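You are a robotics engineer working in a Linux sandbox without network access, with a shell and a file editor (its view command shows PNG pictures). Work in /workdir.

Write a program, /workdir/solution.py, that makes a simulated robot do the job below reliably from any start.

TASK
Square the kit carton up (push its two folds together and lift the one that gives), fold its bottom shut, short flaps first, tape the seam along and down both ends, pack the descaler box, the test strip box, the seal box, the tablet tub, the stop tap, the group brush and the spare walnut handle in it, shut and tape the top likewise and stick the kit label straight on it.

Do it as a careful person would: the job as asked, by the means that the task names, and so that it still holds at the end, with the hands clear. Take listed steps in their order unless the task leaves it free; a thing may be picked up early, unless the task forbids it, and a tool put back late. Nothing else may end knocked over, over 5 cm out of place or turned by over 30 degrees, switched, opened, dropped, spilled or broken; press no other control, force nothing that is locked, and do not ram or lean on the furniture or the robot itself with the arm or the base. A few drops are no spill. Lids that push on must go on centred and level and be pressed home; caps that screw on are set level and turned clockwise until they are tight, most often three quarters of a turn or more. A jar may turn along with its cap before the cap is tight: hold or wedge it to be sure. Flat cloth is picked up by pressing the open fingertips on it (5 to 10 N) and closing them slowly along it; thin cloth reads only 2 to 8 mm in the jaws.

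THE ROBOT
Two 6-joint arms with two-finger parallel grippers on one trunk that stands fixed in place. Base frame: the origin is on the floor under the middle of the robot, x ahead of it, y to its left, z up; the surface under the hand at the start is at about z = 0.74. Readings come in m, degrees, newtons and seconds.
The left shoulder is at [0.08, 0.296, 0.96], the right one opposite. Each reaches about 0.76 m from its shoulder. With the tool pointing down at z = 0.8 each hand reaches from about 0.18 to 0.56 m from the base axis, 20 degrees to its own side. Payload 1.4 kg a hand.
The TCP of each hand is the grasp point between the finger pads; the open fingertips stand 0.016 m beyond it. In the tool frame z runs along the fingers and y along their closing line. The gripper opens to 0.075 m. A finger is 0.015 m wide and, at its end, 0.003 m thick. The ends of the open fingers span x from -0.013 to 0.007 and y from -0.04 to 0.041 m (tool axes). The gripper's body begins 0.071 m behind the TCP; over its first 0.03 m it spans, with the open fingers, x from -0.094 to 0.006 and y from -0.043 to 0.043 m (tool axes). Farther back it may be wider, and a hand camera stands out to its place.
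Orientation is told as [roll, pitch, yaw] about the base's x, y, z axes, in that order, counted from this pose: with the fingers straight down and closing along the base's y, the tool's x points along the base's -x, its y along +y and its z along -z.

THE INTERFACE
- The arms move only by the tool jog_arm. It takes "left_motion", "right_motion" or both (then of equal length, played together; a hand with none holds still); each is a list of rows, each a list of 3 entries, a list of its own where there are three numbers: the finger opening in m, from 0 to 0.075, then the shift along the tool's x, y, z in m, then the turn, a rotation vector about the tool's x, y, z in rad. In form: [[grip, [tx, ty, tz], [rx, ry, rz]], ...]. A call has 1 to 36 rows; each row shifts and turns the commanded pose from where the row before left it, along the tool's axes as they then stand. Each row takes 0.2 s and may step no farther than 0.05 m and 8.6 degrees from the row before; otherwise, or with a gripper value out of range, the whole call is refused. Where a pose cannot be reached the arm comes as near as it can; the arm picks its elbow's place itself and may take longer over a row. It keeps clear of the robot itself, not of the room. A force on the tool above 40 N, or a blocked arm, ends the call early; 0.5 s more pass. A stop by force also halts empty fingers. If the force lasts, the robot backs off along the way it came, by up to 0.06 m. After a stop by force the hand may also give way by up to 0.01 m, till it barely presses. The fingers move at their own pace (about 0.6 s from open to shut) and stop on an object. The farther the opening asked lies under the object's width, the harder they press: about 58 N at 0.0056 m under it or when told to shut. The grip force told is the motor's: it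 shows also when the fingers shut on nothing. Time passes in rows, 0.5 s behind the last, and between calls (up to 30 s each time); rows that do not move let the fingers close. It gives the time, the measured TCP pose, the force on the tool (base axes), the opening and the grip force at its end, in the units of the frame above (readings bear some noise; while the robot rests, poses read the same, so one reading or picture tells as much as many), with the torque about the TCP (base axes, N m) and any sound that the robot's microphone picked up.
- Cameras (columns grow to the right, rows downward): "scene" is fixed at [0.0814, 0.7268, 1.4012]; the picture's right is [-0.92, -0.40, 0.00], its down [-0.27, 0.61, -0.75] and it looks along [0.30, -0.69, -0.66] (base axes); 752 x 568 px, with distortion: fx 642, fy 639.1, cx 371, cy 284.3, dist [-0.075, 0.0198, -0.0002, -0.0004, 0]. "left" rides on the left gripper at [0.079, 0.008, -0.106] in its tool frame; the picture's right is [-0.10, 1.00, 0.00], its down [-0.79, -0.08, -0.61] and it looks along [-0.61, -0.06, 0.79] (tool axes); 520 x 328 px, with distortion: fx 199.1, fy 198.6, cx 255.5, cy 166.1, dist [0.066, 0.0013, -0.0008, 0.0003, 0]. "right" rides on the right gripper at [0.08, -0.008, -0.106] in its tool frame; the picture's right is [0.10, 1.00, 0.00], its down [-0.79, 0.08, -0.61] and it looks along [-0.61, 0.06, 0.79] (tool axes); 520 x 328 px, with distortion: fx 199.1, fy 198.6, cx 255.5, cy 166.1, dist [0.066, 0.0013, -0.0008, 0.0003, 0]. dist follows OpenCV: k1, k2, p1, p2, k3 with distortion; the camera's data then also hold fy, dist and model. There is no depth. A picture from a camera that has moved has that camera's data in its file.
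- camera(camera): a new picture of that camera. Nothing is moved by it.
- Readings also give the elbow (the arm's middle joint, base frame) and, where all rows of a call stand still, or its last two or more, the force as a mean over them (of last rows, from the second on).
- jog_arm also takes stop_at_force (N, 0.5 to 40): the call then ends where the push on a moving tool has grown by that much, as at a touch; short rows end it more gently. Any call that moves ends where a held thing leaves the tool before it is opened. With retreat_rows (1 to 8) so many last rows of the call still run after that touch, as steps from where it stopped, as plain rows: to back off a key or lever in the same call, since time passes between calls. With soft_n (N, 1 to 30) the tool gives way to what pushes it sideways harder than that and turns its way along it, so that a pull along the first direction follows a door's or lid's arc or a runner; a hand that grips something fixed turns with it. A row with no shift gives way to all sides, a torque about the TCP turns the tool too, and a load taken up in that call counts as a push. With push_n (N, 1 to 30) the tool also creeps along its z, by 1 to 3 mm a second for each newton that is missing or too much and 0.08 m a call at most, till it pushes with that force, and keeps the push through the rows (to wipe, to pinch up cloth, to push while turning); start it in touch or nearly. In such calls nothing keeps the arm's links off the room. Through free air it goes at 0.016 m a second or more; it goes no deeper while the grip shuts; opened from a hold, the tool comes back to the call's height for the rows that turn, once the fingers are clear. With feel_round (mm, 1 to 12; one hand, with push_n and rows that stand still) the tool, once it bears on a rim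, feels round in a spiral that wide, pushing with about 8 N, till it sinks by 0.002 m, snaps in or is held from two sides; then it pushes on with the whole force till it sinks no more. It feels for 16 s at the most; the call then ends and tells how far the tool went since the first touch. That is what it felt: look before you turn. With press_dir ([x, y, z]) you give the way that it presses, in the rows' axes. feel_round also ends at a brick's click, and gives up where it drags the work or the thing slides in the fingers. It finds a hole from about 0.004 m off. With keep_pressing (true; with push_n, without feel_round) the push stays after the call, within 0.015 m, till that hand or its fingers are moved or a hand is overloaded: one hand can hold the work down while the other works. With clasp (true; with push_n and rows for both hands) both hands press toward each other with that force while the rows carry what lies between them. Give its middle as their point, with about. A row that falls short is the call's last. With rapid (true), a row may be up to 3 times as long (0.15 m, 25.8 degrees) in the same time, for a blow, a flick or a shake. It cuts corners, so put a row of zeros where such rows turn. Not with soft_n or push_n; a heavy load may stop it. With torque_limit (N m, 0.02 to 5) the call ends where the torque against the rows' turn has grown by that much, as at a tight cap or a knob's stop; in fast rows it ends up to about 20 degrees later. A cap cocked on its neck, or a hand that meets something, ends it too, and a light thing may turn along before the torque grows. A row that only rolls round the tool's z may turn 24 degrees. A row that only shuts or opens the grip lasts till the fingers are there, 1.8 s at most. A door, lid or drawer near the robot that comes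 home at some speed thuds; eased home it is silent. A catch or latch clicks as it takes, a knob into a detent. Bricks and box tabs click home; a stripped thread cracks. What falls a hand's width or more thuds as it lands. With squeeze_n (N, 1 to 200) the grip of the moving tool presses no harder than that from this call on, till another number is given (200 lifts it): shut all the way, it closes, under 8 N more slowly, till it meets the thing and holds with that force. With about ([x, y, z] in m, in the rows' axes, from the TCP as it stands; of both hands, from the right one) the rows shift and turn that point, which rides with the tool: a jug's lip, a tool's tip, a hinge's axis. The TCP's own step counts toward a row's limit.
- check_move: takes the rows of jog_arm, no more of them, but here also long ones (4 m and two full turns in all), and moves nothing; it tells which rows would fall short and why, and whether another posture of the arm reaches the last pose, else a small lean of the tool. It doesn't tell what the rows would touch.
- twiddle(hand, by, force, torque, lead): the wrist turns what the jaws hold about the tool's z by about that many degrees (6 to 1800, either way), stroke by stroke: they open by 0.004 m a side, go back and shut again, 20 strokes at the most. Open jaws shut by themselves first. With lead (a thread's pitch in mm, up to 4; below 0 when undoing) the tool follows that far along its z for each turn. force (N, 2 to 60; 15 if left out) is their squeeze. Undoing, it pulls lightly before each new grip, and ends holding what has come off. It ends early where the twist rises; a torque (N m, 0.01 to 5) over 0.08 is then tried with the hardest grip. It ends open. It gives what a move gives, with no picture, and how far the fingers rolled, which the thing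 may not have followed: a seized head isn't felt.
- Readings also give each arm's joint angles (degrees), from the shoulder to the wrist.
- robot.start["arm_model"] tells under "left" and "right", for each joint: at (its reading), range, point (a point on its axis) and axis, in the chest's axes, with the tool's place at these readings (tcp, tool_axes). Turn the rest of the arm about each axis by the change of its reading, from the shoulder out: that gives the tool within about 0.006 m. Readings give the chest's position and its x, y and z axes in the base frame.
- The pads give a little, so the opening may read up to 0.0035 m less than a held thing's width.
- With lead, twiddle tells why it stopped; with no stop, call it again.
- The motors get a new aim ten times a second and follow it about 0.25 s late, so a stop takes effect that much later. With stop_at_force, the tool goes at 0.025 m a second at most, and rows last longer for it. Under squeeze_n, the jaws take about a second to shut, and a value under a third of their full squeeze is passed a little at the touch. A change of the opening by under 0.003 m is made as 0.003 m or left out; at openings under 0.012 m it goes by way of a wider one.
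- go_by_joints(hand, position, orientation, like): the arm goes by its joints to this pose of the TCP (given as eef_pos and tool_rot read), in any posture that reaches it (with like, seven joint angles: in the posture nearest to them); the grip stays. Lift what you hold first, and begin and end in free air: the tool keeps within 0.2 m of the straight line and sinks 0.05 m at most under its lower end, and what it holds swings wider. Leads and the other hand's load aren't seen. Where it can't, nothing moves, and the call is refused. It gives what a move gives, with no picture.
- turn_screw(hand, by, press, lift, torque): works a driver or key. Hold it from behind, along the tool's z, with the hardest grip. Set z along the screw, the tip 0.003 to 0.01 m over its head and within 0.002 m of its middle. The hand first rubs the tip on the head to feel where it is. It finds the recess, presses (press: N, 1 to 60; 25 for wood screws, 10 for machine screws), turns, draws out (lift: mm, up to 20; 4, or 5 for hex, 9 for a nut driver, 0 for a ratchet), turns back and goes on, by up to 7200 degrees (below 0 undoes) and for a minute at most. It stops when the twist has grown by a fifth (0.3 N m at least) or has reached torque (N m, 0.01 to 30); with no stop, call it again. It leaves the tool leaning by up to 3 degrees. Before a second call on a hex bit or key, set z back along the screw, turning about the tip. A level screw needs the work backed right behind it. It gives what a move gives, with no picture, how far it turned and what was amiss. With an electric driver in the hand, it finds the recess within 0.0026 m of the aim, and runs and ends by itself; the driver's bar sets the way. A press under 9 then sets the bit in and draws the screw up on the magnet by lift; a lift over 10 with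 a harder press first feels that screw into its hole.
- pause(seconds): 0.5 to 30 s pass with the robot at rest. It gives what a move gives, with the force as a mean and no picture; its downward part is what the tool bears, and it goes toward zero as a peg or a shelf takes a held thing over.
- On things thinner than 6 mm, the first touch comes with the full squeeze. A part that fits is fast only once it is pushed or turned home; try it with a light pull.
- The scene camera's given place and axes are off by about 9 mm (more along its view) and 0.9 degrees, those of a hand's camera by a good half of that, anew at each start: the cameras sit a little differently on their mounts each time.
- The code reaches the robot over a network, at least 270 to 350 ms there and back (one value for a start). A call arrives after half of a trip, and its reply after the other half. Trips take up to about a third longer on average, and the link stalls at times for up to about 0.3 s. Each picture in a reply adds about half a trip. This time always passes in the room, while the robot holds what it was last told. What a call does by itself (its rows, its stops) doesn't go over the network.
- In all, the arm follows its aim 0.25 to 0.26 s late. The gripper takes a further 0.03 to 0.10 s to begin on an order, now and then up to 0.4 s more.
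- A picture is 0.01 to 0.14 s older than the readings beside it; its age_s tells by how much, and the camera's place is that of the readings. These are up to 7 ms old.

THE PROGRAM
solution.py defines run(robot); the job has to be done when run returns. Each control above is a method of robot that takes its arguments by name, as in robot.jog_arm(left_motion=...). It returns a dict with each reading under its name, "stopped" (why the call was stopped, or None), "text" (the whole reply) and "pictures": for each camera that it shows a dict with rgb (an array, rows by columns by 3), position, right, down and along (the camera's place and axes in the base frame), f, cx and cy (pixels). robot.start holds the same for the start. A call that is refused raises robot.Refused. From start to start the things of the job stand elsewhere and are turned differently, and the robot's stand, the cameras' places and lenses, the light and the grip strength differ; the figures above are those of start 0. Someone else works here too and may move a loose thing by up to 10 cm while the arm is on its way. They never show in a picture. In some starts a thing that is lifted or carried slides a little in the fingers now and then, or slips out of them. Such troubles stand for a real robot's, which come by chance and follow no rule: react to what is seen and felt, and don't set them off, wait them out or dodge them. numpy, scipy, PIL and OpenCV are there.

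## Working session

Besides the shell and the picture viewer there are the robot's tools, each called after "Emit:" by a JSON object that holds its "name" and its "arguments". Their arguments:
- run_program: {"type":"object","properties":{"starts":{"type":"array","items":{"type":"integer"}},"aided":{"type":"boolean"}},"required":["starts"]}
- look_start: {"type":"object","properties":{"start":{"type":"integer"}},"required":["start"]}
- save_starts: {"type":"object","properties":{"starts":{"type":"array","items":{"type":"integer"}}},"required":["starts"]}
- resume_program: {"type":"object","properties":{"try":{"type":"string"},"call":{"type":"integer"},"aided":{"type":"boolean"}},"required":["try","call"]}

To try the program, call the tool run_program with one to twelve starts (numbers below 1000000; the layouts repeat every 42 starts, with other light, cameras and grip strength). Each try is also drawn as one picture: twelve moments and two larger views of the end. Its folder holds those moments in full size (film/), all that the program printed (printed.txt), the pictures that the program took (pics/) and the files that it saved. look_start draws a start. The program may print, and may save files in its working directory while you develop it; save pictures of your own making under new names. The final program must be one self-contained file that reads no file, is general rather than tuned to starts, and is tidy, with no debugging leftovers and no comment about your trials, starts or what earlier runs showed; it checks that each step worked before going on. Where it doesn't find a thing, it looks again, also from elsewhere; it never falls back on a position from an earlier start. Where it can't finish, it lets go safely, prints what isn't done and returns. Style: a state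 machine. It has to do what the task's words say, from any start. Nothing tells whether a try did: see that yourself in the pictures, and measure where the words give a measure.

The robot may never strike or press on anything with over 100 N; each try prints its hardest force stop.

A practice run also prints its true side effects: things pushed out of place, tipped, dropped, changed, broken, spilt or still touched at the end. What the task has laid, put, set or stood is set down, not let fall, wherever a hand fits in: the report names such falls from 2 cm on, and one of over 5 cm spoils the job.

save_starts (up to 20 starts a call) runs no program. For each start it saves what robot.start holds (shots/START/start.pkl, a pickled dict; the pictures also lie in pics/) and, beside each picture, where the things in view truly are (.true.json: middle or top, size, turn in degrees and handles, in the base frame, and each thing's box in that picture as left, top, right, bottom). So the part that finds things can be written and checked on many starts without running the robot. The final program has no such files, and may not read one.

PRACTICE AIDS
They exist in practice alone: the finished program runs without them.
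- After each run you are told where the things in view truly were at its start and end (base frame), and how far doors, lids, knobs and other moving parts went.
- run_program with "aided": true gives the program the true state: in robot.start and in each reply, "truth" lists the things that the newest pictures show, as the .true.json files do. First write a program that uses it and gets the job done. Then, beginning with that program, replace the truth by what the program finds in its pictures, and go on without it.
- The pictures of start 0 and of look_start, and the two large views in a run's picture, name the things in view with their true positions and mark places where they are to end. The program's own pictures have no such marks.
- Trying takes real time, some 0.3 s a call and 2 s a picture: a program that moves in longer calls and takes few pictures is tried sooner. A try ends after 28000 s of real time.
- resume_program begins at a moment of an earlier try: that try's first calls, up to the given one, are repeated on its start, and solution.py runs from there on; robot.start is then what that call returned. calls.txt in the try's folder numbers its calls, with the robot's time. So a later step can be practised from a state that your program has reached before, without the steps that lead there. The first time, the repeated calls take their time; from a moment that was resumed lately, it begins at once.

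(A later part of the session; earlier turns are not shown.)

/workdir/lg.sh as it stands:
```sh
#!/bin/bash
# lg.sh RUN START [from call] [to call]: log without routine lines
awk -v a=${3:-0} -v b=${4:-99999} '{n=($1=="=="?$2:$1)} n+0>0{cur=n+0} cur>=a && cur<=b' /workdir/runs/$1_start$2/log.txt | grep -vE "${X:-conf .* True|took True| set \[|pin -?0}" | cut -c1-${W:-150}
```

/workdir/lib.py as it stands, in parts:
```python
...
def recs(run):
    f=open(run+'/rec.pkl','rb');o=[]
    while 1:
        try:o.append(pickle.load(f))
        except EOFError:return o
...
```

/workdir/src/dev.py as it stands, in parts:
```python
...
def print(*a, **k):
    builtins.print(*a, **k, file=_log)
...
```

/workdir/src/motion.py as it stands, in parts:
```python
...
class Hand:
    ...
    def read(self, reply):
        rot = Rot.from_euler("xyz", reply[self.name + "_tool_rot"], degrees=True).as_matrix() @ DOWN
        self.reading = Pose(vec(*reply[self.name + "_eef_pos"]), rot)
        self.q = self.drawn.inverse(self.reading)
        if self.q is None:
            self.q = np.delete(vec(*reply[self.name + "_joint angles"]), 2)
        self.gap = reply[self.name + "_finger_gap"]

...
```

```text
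truly, parts that move: kit carton front bottom flap turns from 90 (shut) to 0 (open) degrees: 0 at the start, 0 to 90.3 on the way, 90 at the end; kit carton left bottom flap turns from 90 (shut) to 0 (open) degrees: 0 at the start, -0.4 to 152.4 on the way, 89.7 at the end; kit carton left wall turns from 90 (shut) to 0 (open) degrees: 2 at the start, 2 to 135 on the way, 91.3 at the end; kit carton back bottom flap turns from 90 (shut) to 0 (open) degrees: 0 at the start, -1.1 to 90.3 on the way, 90 at the end; kit carton back wall turns from 90 (shut) to 0 (open) degrees: 178 at the start, 45 to 178 on the way, 88.7 at the end; kit carton left top flap turns from 90 (shut) to 0 (open) degrees: 0 at the start, -0.4 to 154.9 on the way, 90 at the end; kit carton right wall turns from 90 (shut) to 0 (open) degrees: 2 at the start, 2 to 135 on the way, 91.3 at the end; kit carton right bottom flap turns from 90 (shut) to 0 (open) degrees: -0 at the start, -0 to 152 on the way, 89.7 at the end

start 51: the program ran to its end; ended at 1834 s after 1017 calls; force stops 0; side effects: none; picture: runs/089_start51/film.png
truly, at the start (base frame, m): kit carton middle [0.377, -0.065, 0.742], turned -89.0 degrees; descaler box middle [0.437, 0.163, 0.757], turned -176.0 degrees; kit carton inside top [0.332, -0.066, 0.828], turned -89.0 degrees; test strip box middle [0.352, 0.25, 0.751], turned -157.0 degrees; seal box middle [0.473, 0.254, 0.753], turned -70.0 degrees; tablet tub middle [0.406, 0.364, 0.759], turned -167.0 degrees; stop tap middle [0.557, 0.199, 0.758], turned -36.0 degrees; group brush middle [0.618, -0.066, 0.755], turned 88.0 degrees; spare walnut handle middle [0.57, 0.066, 0.754], turned -29.0 degrees; kit label middle [0.67, -0.294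, 0.815], turned -120.0 degrees; kit carton front bottom flap middle [0.283, -0.067, 0.742], turned to 0.0 degrees (shut 90.0, open 0.0); kit carton left bottom flap middle [0.286, -0.032, 0.749], turned to 0.0 degrees (shut 90.0, open 0.0); kit carton left wall middle [0.376, -0.03, 0.749], turned to 2.0 degrees (shut 90.0, open 0.0); kit carton back bottom flap middle [0.287, -0.237, 0.752], turned to 0.0 degrees (shut 90.0, open 0.0); kit carton back wall middle [0.381, -0.235, 0.752], turned to 178.0 degrees (shut 90.0, open 0.0); kit carton left top flap middle [0.466, -0.028, 0.749], turned to 0.0 degrees (shut 90.0, open 0.0)
truly, at the end (base frame, m): kit carton middle [0.511, -0.006, 0.792], turned -89.0 degrees; kit label middle [0.383, -0.002, 0.845], turned 1.0 degrees; blue tape gun middle [0.534, -0.52, 0.769], turned -13.0 degrees; kit carton right wall middle [0.427, -0.132, 0.792], turned to 88.7 degrees (shut 90.0, open 0.0); kit carton right top flap middle [0.425, -0.089, 0.839], turned to 90.0 degrees (shut 90.0, open 0.0); kit carton left wall middle [0.421, 0.111, 0.792], turned to 88.7 degrees (shut 90.0, open 0.0); kit carton left top flap middle [0.423, 0.068, 0.839], turned to 90.0 degrees (shut 90.0, open 0.0); kit carton back top flap middle [0.38, -0.013, 0.843], turned to 90.1 degrees (shut 90.0, open 0.0)
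truly, parts that move: kit carton front bottom flap turns from 90 (shut) to 0 (open) degrees: 0 at the start, 0 to 90.3 on the way, 90.2 at the end; kit carton left bottom flap turns from 90 (shut) to 0 (open) degrees: 0 at the start, -1.1 to 155.4 on the way, 89.7 at the end; kit carton left wall turns from 90 (shut) to 0 (open) degrees: 2 at the start, 2 to 135 on the way, 88.7 at the end; kit carton back bottom flap turns from 90 (shut) to 0 (open) degrees: 0 at the start, -2.5 to 90.3 on the way, 90.1 at the end; kit carton back wall turns from 90 (shut) to 0 (open) degrees: 178 at the start, 45 to 178 on the way, 91.3 at the end; kit carton left top flap turns from 90 (shut) to 0 (open) degrees: 0 at the start, -1.5 to 151.4 on the way, 90 at the end; kit carton back top flap turns from 90 (shut) to 0 (open) degrees: 0 at the start, -0.6 to 90.3 on the way, 90.1 at the end; kit carton front top flap turns from 90 (shut) to 0 (open) degrees: 0 at the start, -2.3 to 90.3 on the way, 90.3 at the end

start 54: the program ran to its end; ended at 1841 s after 1033 calls; force stops 0; side effects: group brush was let fall 3 cm into its place; picture: runs/089_start54/film.png
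truly, at the start (base frame, m): kit carton middle [0.396, -0.022, 0.742], turned -107.0 degrees; descaler box middle [0.326, 0.357, 0.757], turned -108.0 degrees; kit carton inside top [0.353, -0.01, 0.828], turned -107.0 degrees; test strip box middle [0.483, 0.44, 0.751], turned -32.0 degrees; seal box middle [0.479, 0.211, 0.753], turned 119.0 degrees; tablet tub middle [0.304, 0.221, 0.759], turned -74.0 degrees; stop tap middle [0.404, 0.302, 0.758], turned 112.0 degrees; group brush middle [0.601, 0.252, 0.755], turned 7.0 degrees; spare walnut handle middle [0.606, 0.096, 0.754], turned -90.0 degrees; kit label middle [0.596, -0.195, 0.815], turned -75.0 degrees; kit carton front bottom flap middle [0.306, 0.005, 0.742], turned to 0.0 degrees (shut 90.0, open 0.0); kit carton back bottom flap middle [0.257, -0.158, 0.752], turned to 0.0 degrees (shut 90.0, open 0.0); kit carton left bottom flap middle [0.32, 0.037, 0.749], turned to 0.0 degrees (shut 90.0, open 0.0); kit carton back wall middle [0.347, -0.185, 0.752], turned to 178.0 degrees (shut 90.0, open 0.0); kit carton left wall middle [0.406, 0.011, 0.749], turned to 2.0 degrees (shut 90.0, open 0.0); kit carton front top flap middle [0.485, -0.049, 0.742], turned to 0.0 degrees (shut 90.0, open 0.0)
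truly, at the end (base frame, m): kit carton middle [0.513, -0.008, 0.792], turned -87.0 degrees; kit label middle [0.382, -0.012, 0.845], turned 4.0 degrees; blue tape gun middle [0.47, -0.374, 0.769], turned 10.0 degrees; kit carton right wall middle [0.433, -0.136, 0.792], turned to 89.0 degrees (shut 90.0, open 0.0); kit carton right top flap middle [0.43, -0.093, 0.839], turned to 90.0 degrees (shut 90.0, open 0.0); kit carton left wall middle [0.419, 0.107, 0.792], turned to 89.0 degrees (shut 90.0, open 0.0); kit carton left top flap middle [0.422, 0.064, 0.839], turned to 90.0 degrees (shut 90.0, open 0.0); kit carton back top flap middle [0.383, -0.018, 0.843], turned to 90.2 degrees (shut 90.0, open 0.0)
truly, parts that move: kit carton front bottom flap turns from 90 (shut) to 0 (open) degrees: 0 at the start, -0.5 to 90.3 on the way, 90 at the end; kit carton back bottom flap turns from 90 (shut) to 0 (open) degrees: 0 at the start, -1.5 to 90.3 on the way, 90 at the end; kit carton left bottom flap turns from 90 (shut) to 0 (open) degrees: 0 at the start, -0.3 to 153.8 on the way, 89.9 at the end; kit carton back wall turns from 90 (shut) to 0 (open) degrees: 178 at the start, 45 to 178 on the way, 91 at the end; kit carton left wall turns from 90 (shut) to 0 (open) degrees: 2 at the start, 2 to 135 on the way, 89 at the end; kit carton front top flap turns from 90 (shut) to 0 (open) degrees: 0 at the start, -0.9 to 90.3 on the way, 90.3 at the end; kit carton back top flap turns from 90 (shut) to 0 (open) degrees: 0 at the start, 0 to 90.3 on the way, 90.2 at the end; kit carton left top flap turns from 90 (shut) to 0 (open) degrees: 0 at the start, -0.4 to 151.3 on the way, 90 at the end

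start 55: the program ran to its end; ended at 849 s after 484 calls; force stops 0; side effects: none; picture: runs/089_start55/film.png
truly, at the start (base frame, m): kit carton middle [0.422, 0.036, 0.742], turned -62.0 degrees; descaler box middle [0.396, 0.368, 0.757], turned -9.0 degrees; kit carton inside top [0.382, 0.015, 0.828], turned -62.0 degrees; test strip box middle [0.532, 0.25, 0.751], turned -52.0 degrees; seal box middle [0.706, 0.136, 0.753], turned -108.0 degrees; tablet tub middle [0.51, 0.342, 0.759], turned 111.0 degrees; stop tap middle [0.625, 0.201, 0.758], turned 75.0 degrees; group brush middle [0.651, 0.389, 0.755], turned 176.0 degrees; spare walnut handle middle [0.69, 0.025, 0.754], turned -35.0 degrees; kit label middle [0.753, -0.19, 0.815], turned -86.0 degrees; kit carton left bottom flap middle [0.326, 0.025, 0.749], turned to 0.0 degrees (shut 90.0, open 0.0); kit carton front bottom flap middle [0.339, -0.008, 0.742], turned to 0.0 degrees (shut 90.0, open 0.0); kit carton left wall middle [0.405, 0.067, 0.749], turned to 2.0 degrees (shut 90.0, open 0.0); kit carton back bottom flap middle [0.418, -0.158, 0.752], turned to 0.0 degrees (shut 90.0, open 0.0); kit carton right bottom flap middle [0.438, -0.188, 0.745], turned to -0.0 degrees (shut 90.0, open 0.0); kit carton left top flap middle [0.485, 0.109, 0.749], turned to 0.0 degrees (shut 90.0, open 0.0)
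truly, at the end (base frame, m): kit carton middle [0.398, -0.094, 0.876], turned -30.0 degrees; descaler box middle [0.349, 0.545, 0.757], turned 0.0 degrees; test strip box middle [0.424, 0.486, 0.751], turned 30.0 degrees; seal box middle [0.522, 0.505, 0.753], turned -59.0 degrees; tablet tub middle [0.32, 0.472, 0.76], turned -70.0 degrees; stop tap middle [0.456, 0.561, 0.758], turned -180.0 degrees; group brush middle [0.651, 0.389, 0.755], turned 176.0 degrees; spare walnut handle middle [0.531, 0.382, 0.754], turned 90.0 degrees; kit label middle [0.753, -0.19, 0.815], turned -86.0 degrees; kit carton front bottom flap middle [0.414, -0.067, 0.957], turned to 46.0 degrees (shut 90.0, open 0.0); kit carton left bottom flap middle [0.374, 0.019, 0.924], turned to 89.1 degrees (shut 90.0, open 0.0); kit carton left wall middle [0.337, 0.041, 0.876], turned to 89.0 degrees (shut 90.0, open 0.0); kit carton right bottom flap middle [0.511, -0.058, 0.925], turned to 87.9 degrees (shut 90.0, open 0.0); kit carton back bottom flap middle [0.471, 0.028, 0.957], turned to 47.0 degrees (shut 90.0, open 0.0); kit carton front top flap middle [0.399, -0.093, 0.783], turned to 1.2 degrees (shut 90.0, open 0.0); kit carton right wall middle [0.548, -0.08, 0.876], turned to 89.0 degrees (shut 90.0, open 0.0)
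truly, parts that move: kit carton left bottom flap turns from 90 (shut) to 0 (open) degrees: 0 at the start, -0.7 to 155.4 on the way, 89.1 at the end; kit carton front bottom flap turns from 90 (shut) to 0 (open) degrees: 0 at the start, -0.8 to 90.1 on the way, 46 at the end; kit carton left wall turns from 90 (shut) to 0 (open) degrees: 2 at the start, 2 to 135 on the way, 89 at the end; kit carton back bottom flap turns from 90 (shut) to 0 (open) degrees: 0 at the start, -1.5 to 90.1 on the way, 47 at the end; kit carton right bottom flap turns from 90 (shut) to 0 (open) degrees: -0 at the start, -0.7 to 152.5 on the way, 87.9 at the end; kit carton left top flap turns from 90 (shut) to 0 (open) degrees: 0 at the start, 0 to 0.1 on the way, 0.1 at the end; kit carton back wall turns from 90 (shut) to 0 (open) degrees: 178 at the start, 45 to 178 on the way, 91 at the end; kit carton right wall turns from 90 (shut) to 0 (open) degrees: 2 at the start, 2 to 135 on the way, 89 at the end

start 58: the program ran to its end; ended at 2075 s after 1166 calls; force stops 0; side effects: none; picture: runs/089_start58/film.png
truly, at the start (base frame, m): kit carton middle [0.32, -0.033, 0.742], turned -81.0 degrees; descaler box middle [0.196, 0.182, 0.757], turned -59.0 degrees; kit carton inside top [0.276, -0.04, 0.828], turned -81.0 degrees; test strip box middle [0.4, 0.315, 0.751], turned -125.0 degrees; seal box middle [0.437, 0.196, 0.753], turned 153.0 degrees; tablet tub middle [0.522, 0.134, 0.759], turned -180.0 degrees; stop tap middle [0.305, 0.17, 0.758], turned 11.0 degrees; group brush middle [0.286, 0.337, 0.755], turned 151.0 degrees; spare walnut handle middle [0.532, -0.053, 0.754], turned -130.0 degrees; kit label middle [0.531, -0.234,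 0.815], turned -91.0 degrees; kit carton left wall middle [0.315, 0.002, 0.749], turned to 2.0 degrees (shut 90.0, open 0.0); kit carton front bottom flap middle [0.228, -0.048, 0.742], turned to 0.0 degrees (shut 90.0, open 0.0); kit carton left bottom flap middle [0.226, -0.013, 0.749], turned to 0.0 degrees (shut 90.0, open 0.0); kit carton front top flap middle [0.413, -0.018, 0.742], turned to 0.0 degrees (shut 90.0, open 0.0); kit carton left top flap middle [0.403, 0.016, 0.749], turned to 0.0 degrees (shut 90.0, open 0.0); kit carton back wall middle [0.348, -0.201, 0.752], turned to 178.0 degrees (shut 90.0, open 0.0)
truly, at the end (base frame, m): kit label middle [0.4, -0.023, 0.845], turned 6.0 degrees; blue tape gun middle [0.322, -0.386, 0.769], turned -3.0 degrees; kit carton right wall middle [0.451, -0.137, 0.792], turned to 89.0 degrees (shut 90.0, open 0.0); kit carton right top flap middle [0.445, -0.094, 0.839], turned to 90.0 degrees (shut 90.0, open 0.0); kit carton left wall middle [0.42, 0.105, 0.792], turned to 89.0 degrees (shut 90.0, open 0.0); label feeder middle [0.557, -0.234, 0.777], turned -91.0 degrees; kit carton left top flap middle [0.426, 0.062, 0.839], turned to 90.0 degrees (shut 90.0, open 0.0); kit carton back top flap middle [0.392, -0.023, 0.843], turned to 90.2 degrees (shut 90.0, open 0.0); kit carton back wall middle [0.35, -0.029, 0.792], turned to 91.0 degrees (shut 90.0, open 0.0)
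truly, parts that move: kit carton left wall turns from 90 (shut) to 0 (open) degrees: 2 at the start, 2 to 135 on the way, 89 at the end; kit carton front bottom flap turns from 90 (shut) to 0 (open) degrees: 0 at the start, -0.4 to 90.3 on the way, 90.2 at the end; kit carton left bottom flap turns from 90 (shut) to 0 (open) degrees: 0 at the start, -0.6 to 153.8 on the way, 89.8 at the end; kit carton front top flap turns from 90 (shut) to 0 (open) degrees: 0 at the start, -1.5 to 90.3 on the way, 90.3 at the end; kit carton left top flap turns from 90 (shut) to 0 (open) degrees: 0 at the start, -0.7 to 153.3 on the way, 90 at the end; kit carton back wall turns from 90 (shut) to 0 (open) degrees: 178 at the start, 45 to 178 on the way, 91 at the end; kit carton right bottom flap turns from 90 (shut) to 0 (open) degrees: -0 at the start, -0.2 to 152.1 on the way, 89.7 at the end; kit carton back bottom flap turns from 90 (shut) to 0 (open) degrees: 0 at the start, -0.5 to 90.3 on the way, 90 at the end

start 60: the program ran to its end; ended at 1761 s after 960 calls; force stops 0; side effects: none; picture: runs/089_start60/film.png
truly, at the start (base frame, m): kit carton middle [0.412, -0.003, 0.742], turned -81.0 degrees; descaler box middle [0.394, 0.256, 0.757], turned 19.0 degrees; kit carton inside top [0.368, -0.01, 0.828], turned -81.0 degrees; test strip box middle [0.393, 0.395, 0.751], turned -7.0 degrees; seal box middle [0.51, 0.194, 0.753], turned 95.0 degrees; tablet tub middle [0.615, 0.301, 0.759], turned 40.0 degrees; stop tap middle [0.346, 0.334, 0.758], turned -167.0 degrees; group brush middle [0.526, 0.313, 0.755], turned -99.0 degrees; spare walnut handle middle [0.62, 0.068, 0.754], turned 142.0 degrees; kit label middle [0.63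, -0.269, 0.815], turned -75.0 degrees; kit carton front bottom flap middle [0.319, -0.018, 0.742], turned to 0.0 degrees (shut 90.0, open 0.0); kit carton left bottom flap middle [0.318, 0.018, 0.749], turned to 0.0 degrees (shut 90.0, open 0.0); kit carton back bottom flap middle [0.345, -0.185, 0.752], turned to 0.0 degrees (shut 90.0, open 0.0); kit carton left wall middle [0.407, 0.031, 0.749], turned to 2.0 degrees (shut 90.0, open 0.0); kit carton back wall middle [0.438, -0.171, 0.752], turned to 178.0 degrees (shut 90.0, open 0.0); kit carton left top flap middle [0.496, 0.045, 0.749], turned to 0.0 degrees (shut 90.0, open 0.0)
truly, at the end (base frame, m): kit carton middle [0.506, -0.009, 0.792], turned -86.0 degrees; kit label middle [0.381, -0.019, 0.845], turned 5.0 degrees; blue tape gun middle [0.446, -0.482, 0.769], turned 3.0 degrees; kit carton right wall middle [0.428, -0.138, 0.792], turned to 88.9 degrees (shut 90.0, open 0.0); kit carton right top flap middle [0.424, -0.095, 0.839], turned to 90.0 degrees (shut 90.0, open 0.0); kit carton left wall middle [0.411, 0.105, 0.792], turned to 88.9 degrees (shut 90.0, open 0.0); kit carton left top flap middle [0.414, 0.062, 0.839], turned to 90.0 degrees (shut 90.0, open 0.0); kit carton back top flap middle [0.376, -0.021, 0.843], turned to 90.2 degrees (shut 90.0, open 0.0); kit carton back wall middle [0.333, -0.024, 0.792], turned to 91.1 degrees (shut 90.0, open 0.0)
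truly, parts that move: kit carton front bottom flap turns from 90 (shut) to 0 (open) degrees: 0 at the start, -6.2 to 90.3 on the way, 90.1 at the end; kit carton left bottom flap turns from 90 (shut) to 0 (open) degrees: 0 at the start, -0.7 to 154.7 on the way, 89.8 at the end; kit carton back bottom flap turns from 90 (shut) to 0 (open) degrees: 0 at the start, -2.9 to 90.3 on the way, 90.1 at the end; kit carton left wall turns from 90 (shut) to 0 (open) degrees: 2 at the start, 2 to 135 on the way, 88.9 at the end; kit carton back wall turns from 90 (shut) to 0 (open) degrees: 178 at the start, 45 to 178 on the way, 91.1 at the end; kit carton left top flap turns from 90 (shut) to 0 (open) degrees: 0 at the start, -1.1 to 150.1 on the way, 90 at the end; kit carton back top flap turns from 90 (shut) to 0 (open) degrees: 0 at the start, -1.1 to 90.3 on the way, 90.2 at the end; kit carton front top flap turns from 90 (shut) to 0 (open) degrees: 0 at the start, -4.4 to 90.3 on the way, 90.3 at the end

start 61: the program ran to its end; ended at 1380 s after 768 calls; force stops 0; side effects: tablet tub was let fall 4 cm into its place; picture: runs/089_start61/film.png
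truly, at the start (base frame, m): kit carton middle [0.409, -0.005, 0.742], turned -90.0 degrees; descaler box middle [0.316, 0.286, 0.757], turned -115.0 degrees; kit carton inside top [0.364, -0.005, 0.828], turned -90.0 degrees; test strip box middle [0.326, 0.399, 0.751], turned 114.0 degrees; seal box middle [0.439, 0.327, 0.753], turned 179.0 degrees; tablet tub middle [0.528, 0.153, 0.759], turned -69.0 degrees; stop tap middle [0.597, 0.322, 0.758], turned 37.0 degrees; group brush middle [0.453, 0.385, 0.755], turned -6.0 degrees; spare walnut handle middle [0.682, 0.063, 0.754], turned -106.0 degrees; kit label middle [0.645, -0.2, 0.815], turned -90.0 degrees; blue tape gun middle [0.443, -0.396, 0.769], turned 2.0 degrees; kit carton right bottom flap middle [0.32, -0.21, 0.745], turned to -0.0 degrees (shut 90.0, open 0.0); kit carton back bottom flap middle [0.316, -0.175, 0.752], turned to 0.0 degrees (shut 90.0, open 0.0); kit carton right wall middle [0.41, -0.21, 0.745], turned to 2.0 degrees (shut 90.0, open 0.0); kit carton back wall middle [0.41, -0.175, 0.752], turned to 178.0 degrees (shut 90.0, open 0.0); kit carton left bottom flap middle [0.319, 0.03, 0.749], turned to 0.0 degrees (shut 90.0, open 0.0)
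truly, at the end (base frame, m): kit carton middle [0.458, 0.001, 0.792], turned -90.0 degrees; descaler box middle [0.315, 0.0, 0.764], turned -90.0 degrees; kit carton inside top [0.372, 0.001, 0.748], turned -90.0 degrees; seal box middle [0.424, -0.002, 0.784], turned -89.0 degrees; tablet tub middle [0.392, 0.518, 0.759], turned -166.0 degrees; stop tap middle [0.597, 0.322, 0.758], turned 37.0 degrees; group brush middle [0.363, -0.012, 0.762], turned 91.0 degrees; spare walnut handle middle [0.397, 0.0, 0.76], turned -87.0 degrees; kit label middle [0.645, -0.2, 0.815], turned -90.0 degrees; kit carton right top flap middle [0.371, -0.122, 0.882], turned to -0.1 degrees (shut 90.0, open 0.0); kit carton back top flap middle [0.286, -0.002, 0.886], turned to 1.2 degrees (shut 90.0, open 0.0); kit carton left top flap middle [0.372, 0.122, 0.882], turned to 0.0 degrees (shut 90.0, open 0.0); kit carton right wall middle [0.371, -0.122, 0.792], turned to 88.7 degrees (shut 90.0, open 0.0); kit carton left wall middle [0.372, 0.122, 0.792], turned to 88.7 degrees (shut 90.0, open 0.0); kit carton back wall middle [0.285, -0.002, 0.792], turned to 91.3 degrees (shut 90.0, open 0.0); kit carton right bottom flap middle [0.37, -0.079, 0.746], turned to 89.9 degrees (shut 90.0, open 0.0)
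truly, parts that move: kit carton right bottom flap turns from 90 (shut) to 0 (open) degrees: -0 at the start, -0.8 to 153.2 on the way, 89.9 at the end; kit carton back bottom flap turns from 90 (shut) to 0 (open) degrees: 0 at the start, 0 to 90.3 on the way, 90.2 at the end; kit carton right wall turns from 90 (shut) to 0 (open) degrees: 2 at the start, 2 to 135 on the way, 88.7 at the end; kit carton back wall turns from 90 (shut) to 0 (open) degrees: 178 at the start, 45 to 178 on the way, 91.3 at the end; kit carton left bottom flap turns from 90 (shut) to 0 (open) degrees: 0 at the start, -1.2 to 150.9 on the way, 89.9 at the end; kit carton back top flap turns from 90 (shut) to 0 (open) degrees: 0 at the start, -1 to 1.4 on the way, 1.2 at the end; kit carton left top flap turns from 90 (shut) to 0 (open) degrees: 0 at the start, 0 to 0 on the way, 0 at the end; kit carton left wall turns from 90 (shut) to 0 (open) degrees: 2 at the start, 2 to 135 on the way, 88.7 at the end

start 14: the program ran to its end; ended at 2024 s after 1109 calls; force stops 0; side effects: none; picture: runs/089_start14/film.png
truly, at the start (base frame, m): kit carton middle [0.415, -0.025, 0.742], turned -90.0 degrees; descaler box middle [0.626, 0.173, 0.757], turned 66.0 degrees; kit carton inside top [0.37, -0.025, 0.828], turned -90.0 degrees; test strip box middle [0.344, 0.323, 0.751], turned -66.0 degrees; seal box middle [0.538, 0.19, 0.753], turned -97.0 degrees; tablet tub middle [0.43, 0.33, 0.759], turned 130.0 degrees; stop tap middle [0.59, 0.268, 0.758], turned 49.0 degrees; group brush middle [0.644, 0.07, 0.755], turned -170.0 degrees; spare walnut handle middle [0.637, -0.099, 0.754], turned 162.0 degrees; kit label middle [0.645, -0.25, 0.815], turned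 -90.0 degrees; kit carton back bottom flap middle [0.321, -0.195, 0.752], turned to 0.0 degrees (shut 90.0, open 0.0); kit carton front bottom flap middle [0.321, -0.025, 0.742], turned to 0.0 degrees (shut 90.0, open 0.0); kit carton left bottom flap middle [0.325, 0.01, 0.749], turned to 0.0 degrees (shut 90.0, open 0.0); kit carton right bottom flap middle [0.325, -0.23, 0.745], turned to -0.0 degrees (shut 90.0, open 0.0); kit carton back wall middle [0.415, -0.195, 0.752], turned to 178.0 degrees (shut 90.0, open 0.0); kit carton left wall middle [0.415, 0.01, 0.749], turned to 2.0 degrees (shut 90.0, open 0.0)
truly, at the end (base frame, m): kit carton middle [0.51, -0.006, 0.792], turned -90.0 degrees; kit label middle [0.378, -0.008, 0.845], turned 1.0 degrees; blue tape gun middle [0.444, -0.448, 0.769], turned 2.0 degrees; kit carton right wall middle [0.424, -0.13, 0.792], turned to 89.3 degrees (shut 90.0, open 0.0); kit carton left wall middle [0.422, 0.114, 0.792], turned to 89.3 degrees (shut 90.0, open 0.0); kit carton right top flap middle [0.423, -0.086, 0.839], turned to 90.0 degrees (shut 90.0, open 0.0); kit carton left top flap middle [0.423, 0.071, 0.839], turned to 90.0 degrees (shut 90.0, open 0.0); kit carton back top flap middle [0.379, -0.009, 0.843], turned to 90.2 degrees (shut 90.0, open 0.0)
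truly, parts that move: kit carton back bottom flap turns from 90 (shut) to 0 (open) degrees: 0 at the start, 0 to 90.3 on the way, 90.1 at the end; kit carton front bottom flap turns from 90 (shut) to 0 (open) degrees: 0 at the start, 0 to 90.3 on the way, 90.1 at the end; kit carton left bottom flap turns from 90 (shut) to 0 (open) degrees: 0 at the start, -0.8 to 153.6 on the way, 89.8 at the end; kit carton right bottom flap turns from 90 (shut) to 0 (open) degrees: -0 at the start, -0.5 to 152.2 on the way, 89.7 at the end; kit carton back wall turns from 90 (shut) to 0 (open) degrees: 178 at the start, 45 to 178 on the way, 90.7 at the end; kit carton left wall turns from 90 (shut) to 0 (open) degrees: 2 at the start, 2 to 135 on the way, 89.3 at the end; kit carton right wall turns from 90 (shut) to 0 (open) degrees: 2 at the start, 2 to 135 on the way, 89.3 at the end; kit carton right top flap turns from 90 (shut) to 0 (open) degrees: -0 at the start, -1.5 to 150.6 on the way, 90 at the end

start 56: the program ran to its end; ended at 2130 s after 1181 calls; force stops 1, the hardest at 40 N; side effects: none; picture: runs/089_start56/film.png
truly, at the start (base frame, m): kit carton middle [0.415, -0.025, 0.742], turned -90.0 degrees; descaler box middle [0.626, 0.173, 0.757], turned 66.0 degrees; kit carton inside top [0.37, -0.025, 0.828], turned -90.0 degrees; test strip box middle [0.344, 0.323, 0.751], turned -66.0 degrees; seal box middle [0.538, 0.19, 0.753], turned -97.0 degrees; tablet tub middle [0.43, 0.33, 0.759], turned 130.0 degrees; stop tap middle [0.59, 0.268, 0.758], turned 49.0 degrees; group brush middle [0.644, 0.07, 0.755], turned -170.0 degrees; spare walnut handle middle [0.637, -0.099, 0.754], turned 162.0 degrees; kit label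 middle [0.645, -0.25, 0.815], turned -90.0 degrees; kit carton back bottom flap middle [0.321, -0.195, 0.752], turned to 0.0 degrees (shut 90.0, open 0.0); kit carton back wall middle [0.415, -0.195, 0.752], turned to 178.0 degrees (shut 90.0, open 0.0); kit carton front bottom flap middle [0.321, -0.025, 0.742], turned to 0.0 degrees (shut 90.0, open 0.0); kit carton left bottom flap middle [0.325, 0.01, 0.749], turned to 0.0 degrees (shut 90.0, open 0.0); kit carton left wall middle [0.415, 0.01, 0.749], turned to 2.0 degrees (shut 90.0, open 0.0); kit carton back top flap middle [0.509, -0.195, 0.752], turned to 0.0 degrees (shut 90.0, open 0.0)
truly, at the end (base frame, m): kit carton middle [0.517, -0.005, 0.792], turned -87.0 degrees; kit label middle [0.391, -0.008, 0.845], turned 2.0 degrees; blue tape gun middle [0.447, -0.445, 0.769], turned 2.0 degrees; kit carton right wall middle [0.436, -0.132, 0.792], turned to 88.9 degrees (shut 90.0, open 0.0); kit carton left wall middle [0.425, 0.112, 0.792], turned to 88.9 degrees (shut 90.0, open 0.0); kit carton right top flap middle [0.433, -0.089, 0.839], turned to 90.0 degrees (shut 90.0, open 0.0); kit carton left top flap middle [0.428, 0.069, 0.839], turned to 90.0 degrees (shut 90.0, open 0.0); kit carton back top flap middle [0.387, -0.013, 0.843], turned to 90.1 degrees (shut 90.0, open 0.0)
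truly, parts that move: kit carton back bottom flap turns from 90 (shut) to 0 (open) degrees: 0 at the start, -1.4 to 90.3 on the way, 90.2 at the end; kit carton back wall turns from 90 (shut) to 0 (open) degrees: 178 at the start, 45.4 to 178 on the way, 91.1 at the end; kit carton front bottom flap turns from 90 (shut) to 0 (open) degrees: 0 at the start, -0.1 to 90.3 on the way, 90.1 at the end; kit carton left bottom flap turns from 90 (shut) to 0 (open) degrees: 0 at the start, -0.5 to 154.3 on the way, 89.7 at the end; kit carton left wall turns from 90 (shut) to 0 (open) degrees: 2 at the start, 2 to 134.6 on the way, 88.9 at the end; kit carton back top flap turns from 90 (shut) to 0 (open) degrees: 0 at the start, -1.9 to 90.3 on the way, 90.1 at the end; kit carton left top flap turns from 90 (shut) to 0 (open) degrees: 0 at the start, -0.4 to 153.5 on the way, 90 at the end; kit carton front top flap turns from 90 (shut) to 0 (open) degrees: 0 at the start, -2.2 to 90.3 on the way, 90.3 at the end
```

```bash
cd /workdir; cp -r src old/src_089; for s in 42 88 90 49 51 54 55 58 60 61 14 56; do echo "-- $s $(grep -E '^to do' runs/089_start$s/log.txt)"; grep -E 'Trouble|took False|tape False|GIVE' runs/089_start$s/log.txt | cut -c1-150 | head -14; done
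```

```text
-- 42 to do []
-- 88 to do []
-- 90 to do []
-- 49 to do []
152 took False l z[ 0.  0. -1.] tw0 gap74
-- 51 to do []
150 took False l z[ 0.  0. -1.] tw0 gap75
-- 54 to do []
178 took False l z[ 0.5 -0.  -0.9] tw0 gap75
-- 55 to do ['fold and tape the bottom', 'pack the items', 'fold and tape the top', 'stick the label straight on', 'put the tape gun back']
Trouble in tape_seam: the move was stopped: stopped in row 12 (right hand): the held thing left the tool; the commanded pose is now the measured one
Trouble in take_gun: no place for the tape gun
Trouble in take_gun: no place for the tape gun
Trouble in take_gun: no place for the tape gun
Trouble in take_gun: no place for the tape gun
Trouble in take_gun: no place for the tape gun
Trouble in take_gun: no place for the tape gun
Trouble in take_gun: no place for the tape gun
-- 58 to do []
678 took False l z[-0.7  0.  -0.7] tw0 gap75
698 took False l z[ 0.  0. -1.] tw-30 gap75
-- 60 to do []
-- 61 to do ['pack the items', 'fold and tape the top', 'stick the label straight on', 'put the tape gun back']
Trouble in clear: the move was stopped: stopped in row 3 (right hand): the held thing left the tool; the commanded pose is now the measured one
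Trouble in pack: the move was stopped: stopped in row 5 (left hand): the held thing left the tool; the commanded pose is now the measured one
721 took False l z[ 0.  0. -1.] tw0 gap75
728 took False l z[-0.7 -0.4 -0.6] tw0 gap75
Trouble in pack: no way to move the tablet tub
Trouble in pack: no way to move the tablet tub
Trouble in pack: no way to move the tablet tub
Trouble in pack: no way to move the tablet tub
Trouble in pack: no way to move the tablet tub
Trouble in pack: no way to move the tablet tub
-- 14 to do []
215 took False l z[ 0.  0. -1.] tw0 gap75
-- 56 to do []
219 took False l z[ 0.  0. -1.] tw0 gap75
Trouble in fold_short_flaps: the move was stopped: stopped in row 12 (right hand): the force on the tool passed its limit at 40 N (the readings are fr
```

```bash
cd /workdir; W=170 ./lg.sh 089 55 395 484 | grep -v '^!!' | head -60; python3 - <<'E'
exec(open('/workdir/lib.py').read())
last=None
for r in recs('/workdir/runs/089_start55'):
    for t in r.get('truth',[]):
        if t['name']=='blue tape gun' and r['n']>380:
            k=(t['centre'],t['yaw'],t['tilt'],t.get('handles'))
            if k!=last: print(r['n'],k,r.get('heard'))
            last=k
E
```

```text
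395 725s press_long  y-30 t90 th=89 bb=47 fb=46 lb=89 rb=88 
== 395 725s check_flaps
401 SEE q0.94 n3 442 -18 y-31 s90 f54/48 err [-1  1  1] max 4 y-30 t90 th=89 bb=47 fb=46 lb=89 rb=88 
== 401 732s take_gun
401 take tape gun r at[ 0.4  -0.62] el72 w22 lean6 tilt0
406 conf tape gun False q0.87 v0.3 1,6,0
410 spot tape gun True q0.71 v1.0 -1,2,-0
415 765s shut | r [ 0.428 -0.6    0.764] off[-1 -2  0] 0d g22  y-30 t90 th=89 bb=47 lb=89 
== 417 768s tape_seam
Trouble in tape_seam: the move was stopped: stopped in row 12 (right hand): the held thing left the tool; the commanded pose is now the measured one
== 418 773s recover
424 spot tape gun True q0.70 v1.5 -2,-11,0
430 SEE q0.94 n3 442 -18 y-31 s90 f57/48 err [-1  1  1] max 4 y-30 t90 th=89 bb=47 fb=46 lb=89 rb=88 
== 430 788s check_flaps
436 SEE q0.94 n3 442 -18 y-31 s90 f56/48 err [-1  2  1] max 5 y-30 t90 th=89 bb=47 fb=46 lb=89 rb=88 
== 436 793s take_gun
Trouble in take_gun: no place for the tape gun
== 436 793s recover
444 SEE q0.94 n3 442 -18 y-31 s90 f57/48 err [-1  1  1] max 4 y-30 t90 th=89 bb=47 fb=46 lb=89 rb=88 
== 444 804s take_gun
Trouble in take_gun: no place for the tape gun
== 444 804s recover
452 SEE q0.94 n3 442 -18 y-31 s90 f57/48 err [0 3 1] max 4 y-30 t90 th=89 bb=47 fb=46 lb=89 rb=88 
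== 452 812s take_gun
Trouble in take_gun: no place for the tape gun
== 452 812s recover
460 SEE q0.94 n3 442 -18 y-31 s90 f57/43 err [0 3 1] max 4 y-30 t90 th=89 bb=47 fb=46 lb=89 rb=88 
== 460 821s take_gun
Trouble in take_gun: no place for the tape gun
== 460 821s recover
468 SEE q0.94 n3 443 -18 y-31 s90 f55/49 err [0 2 1] max 5 y-30 t90 th=89 bb=47 fb=46 lb=89 rb=88 
== 468 830s take_gun
Trouble in take_gun: no place for the tape gun
== 468 830s recover
476 SEE q0.95 n3 442 -18 y-31 s90 f55/48 err [-1  2  1] max 5 y-30 t90 th=89 bb=47 fb=46 lb=89 rb=88 
== 476 838s take_gun
Trouble in take_gun: no place for the tape gun
== 476 838s recover
484 SEE q0.95 n3 442 -18 y-31 s90 f57/43 err [-1  2  1] max 5 y-30 t90 th=89 bb=47 fb=46 lb=89 rb=88 
== 484 847s take_gun
Trouble in take_gun: no place for the tape gun
== 484 847s recover
to do ['fold and tape the bottom', 'pack the items', 'fold and tape the top', 'stick the label straight on', 'put the tape gun back']
403 ([0.46, -0.552, 0.769], 40.0, 0, [[0.399, -0.626, 0.769]]) None
415 ([0.46, -0.553, 0.769], 40.0, 0, [[0.4, -0.627, 0.769]]) None
416 ([0.46, -0.552, 0.777], 40.0, 1, [[0.4, -0.626, 0.776]]) None
417 ([0.46, -0.552, 0.812], 40.0, 1, [[0.4, -0.626, 0.811]]) None
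418 ([0.691, -0.504, 0.769], 106.0, 0, [[0.733, -0.589, 0.769]]) None
```

```bash
cd /workdir; W=170 ./lg.sh 089 61 100 130 | grep -v '^!!' | head -30;  W=170 ./lg.sh 089 61 680 770 | grep -v '^!!' | head -60; python3 - <<'E'
exec(open('/workdir/lib.py').read())
last=None
for r in recs('/workdir/runs/089_start61'):
    for t in r.get('truth',[]):
        if t['name']=='tablet tub':
            k=(t['centre'],t['yaw'],t['tilt'])
            if k!=last: print(r['n'],k,r.get('heard'))
            last=k
E
```

```text
== 101 150s clear
101 take tape gun r at[ 0.35 -0.41] el121 w22 lean-15 tilt0
111 175s shut | r [ 0.378 -0.414  0.765] off[ 1 -1  2] 1d g22  th=2 
Trouble in clear: the move was stopped: stopped in row 3 (right hand): the held thing left the tool; the commanded pose is now the measured one
== 114 180s recover
121 spot tape gun True q0.68 v1.1 -4,-1,1
127 SEE q0.92 n3 408 -6 y-90 s1 f0/0 err [-1 -1 -2] max 4 y-90 t0 th=2 
== 127 196s clear
127 take tape gun r at[ 0.36 -0.46] el114 w22 lean-15 tilt0
685 1267s shut | l [0.275 0.438 0.775] off[-1 -1  1] 0d g51  y-90 t90 th=89 lb=90 
Trouble in pack: the move was stopped: stopped in row 5 (left hand): the held thing left the tool; the commanded pose is now the measured one
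== 688 1273s recover
700 SEE q0.91 n3 372 0 y-90 s90 f0/0 err [0 0 1] max 2 y-90 t90 th=89 rb=90 
== 700 1290s pack
700 take tablet tub l at[0.28 0.44] el129 w52 lean1 tilt0
704 conf tablet tub False q0.00 v0.0 -116,-79,-0 TILT180
708 spot tablet tub False q0.00 v0.0 -116,-79,-0 TILT180
721 spot tablet tub True q0.56 v1.0 286,85,-0 TILT180
721 took False l z[ 0.  0. -1.] tw0 gap75
== 721 1323s pack
721 take tablet tub l at[0.68 0.6 ] el41 w52 lean-51 tilt0
724 conf tablet tub False q0.82 v1.0 286,85,-0 TILT180
728 spot tablet tub True q0.47 v2.0 339,76,-0 TILT180
728 took False l z[-0.7 -0.4 -0.6] tw0 gap75
Trouble in pack: no way to move the tablet tub
== 728 1333s recover
736 SEE q0.91 n3 372 1 y-90 s90 f0/0 err [0 1 1] max 3 y-90 t90 th=89 rb=90 
== 736 1346s pack
Trouble in pack: no way to move the tablet tub
== 736 1346s recover
744 SEE q0.91 n3 372 -1 y-90 s90 f0/0 err [ 0 -1  1] max 2 y-90 t90 th=89 rb=90 
== 744 1354s pack
Trouble in pack: no way to move the tablet tub
== 744 1354s recover
752 SEE q0.91 n3 372 -1 y-90 s90 f0/0 err [ 0 -1  1] max 2 y-90 t90 th=89 lb=90 
== 752 1362s pack
Trouble in pack: no way to move the tablet tub
== 752 1362s recover
760 SEE q0.90 n3 372 -0 y-90 s90 f0/0 err [0 0 1] max 2 y-90 t90 th=89 lb=90 
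== 760 1370s pack
Trouble in pack: no way to move the tablet tub
== 760 1370s recover
768 SEE q0.91 n3 372 -0 y-89 s90 f0/0 err [0 0 1] max 3 y-90 t90 th=89 rb=90 
== 768 1378s pack
Trouble in pack: no way to move the tablet tub
== 768 1378s recover
to do ['pack the items', 'fold and tape the top', 'stick the label straight on', 'put the tape gun back']
1 ([0.528, 0.153, 0.759], -69.0, 0) None
210 ([0.527, 0.153, 0.76], -69.0, 0) None
211 ([0.527, 0.153, 0.771], -69.0, 0) None
212 ([0.526, 0.154, 0.804], -69.0, 0) None
213 ([0.278, 0.44, 0.804], 110.0, 1) None
214 ([0.277, 0.44, 0.77], 110.0, 1) None
215 ([0.277, 0.44, 0.76], 110.0, 1) None
216 ([0.277, 0.44, 0.76], 110.0, 0) None
685 ([0.277, 0.439, 0.76], 110.0, 0) None
686 ([0.278, 0.44, 0.771], 110.0, 0) None
687 ([0.278, 0.44, 0.804], 110.0, 0) None
688 ([0.392, 0.518, 0.759], -166.0, 180) None
```

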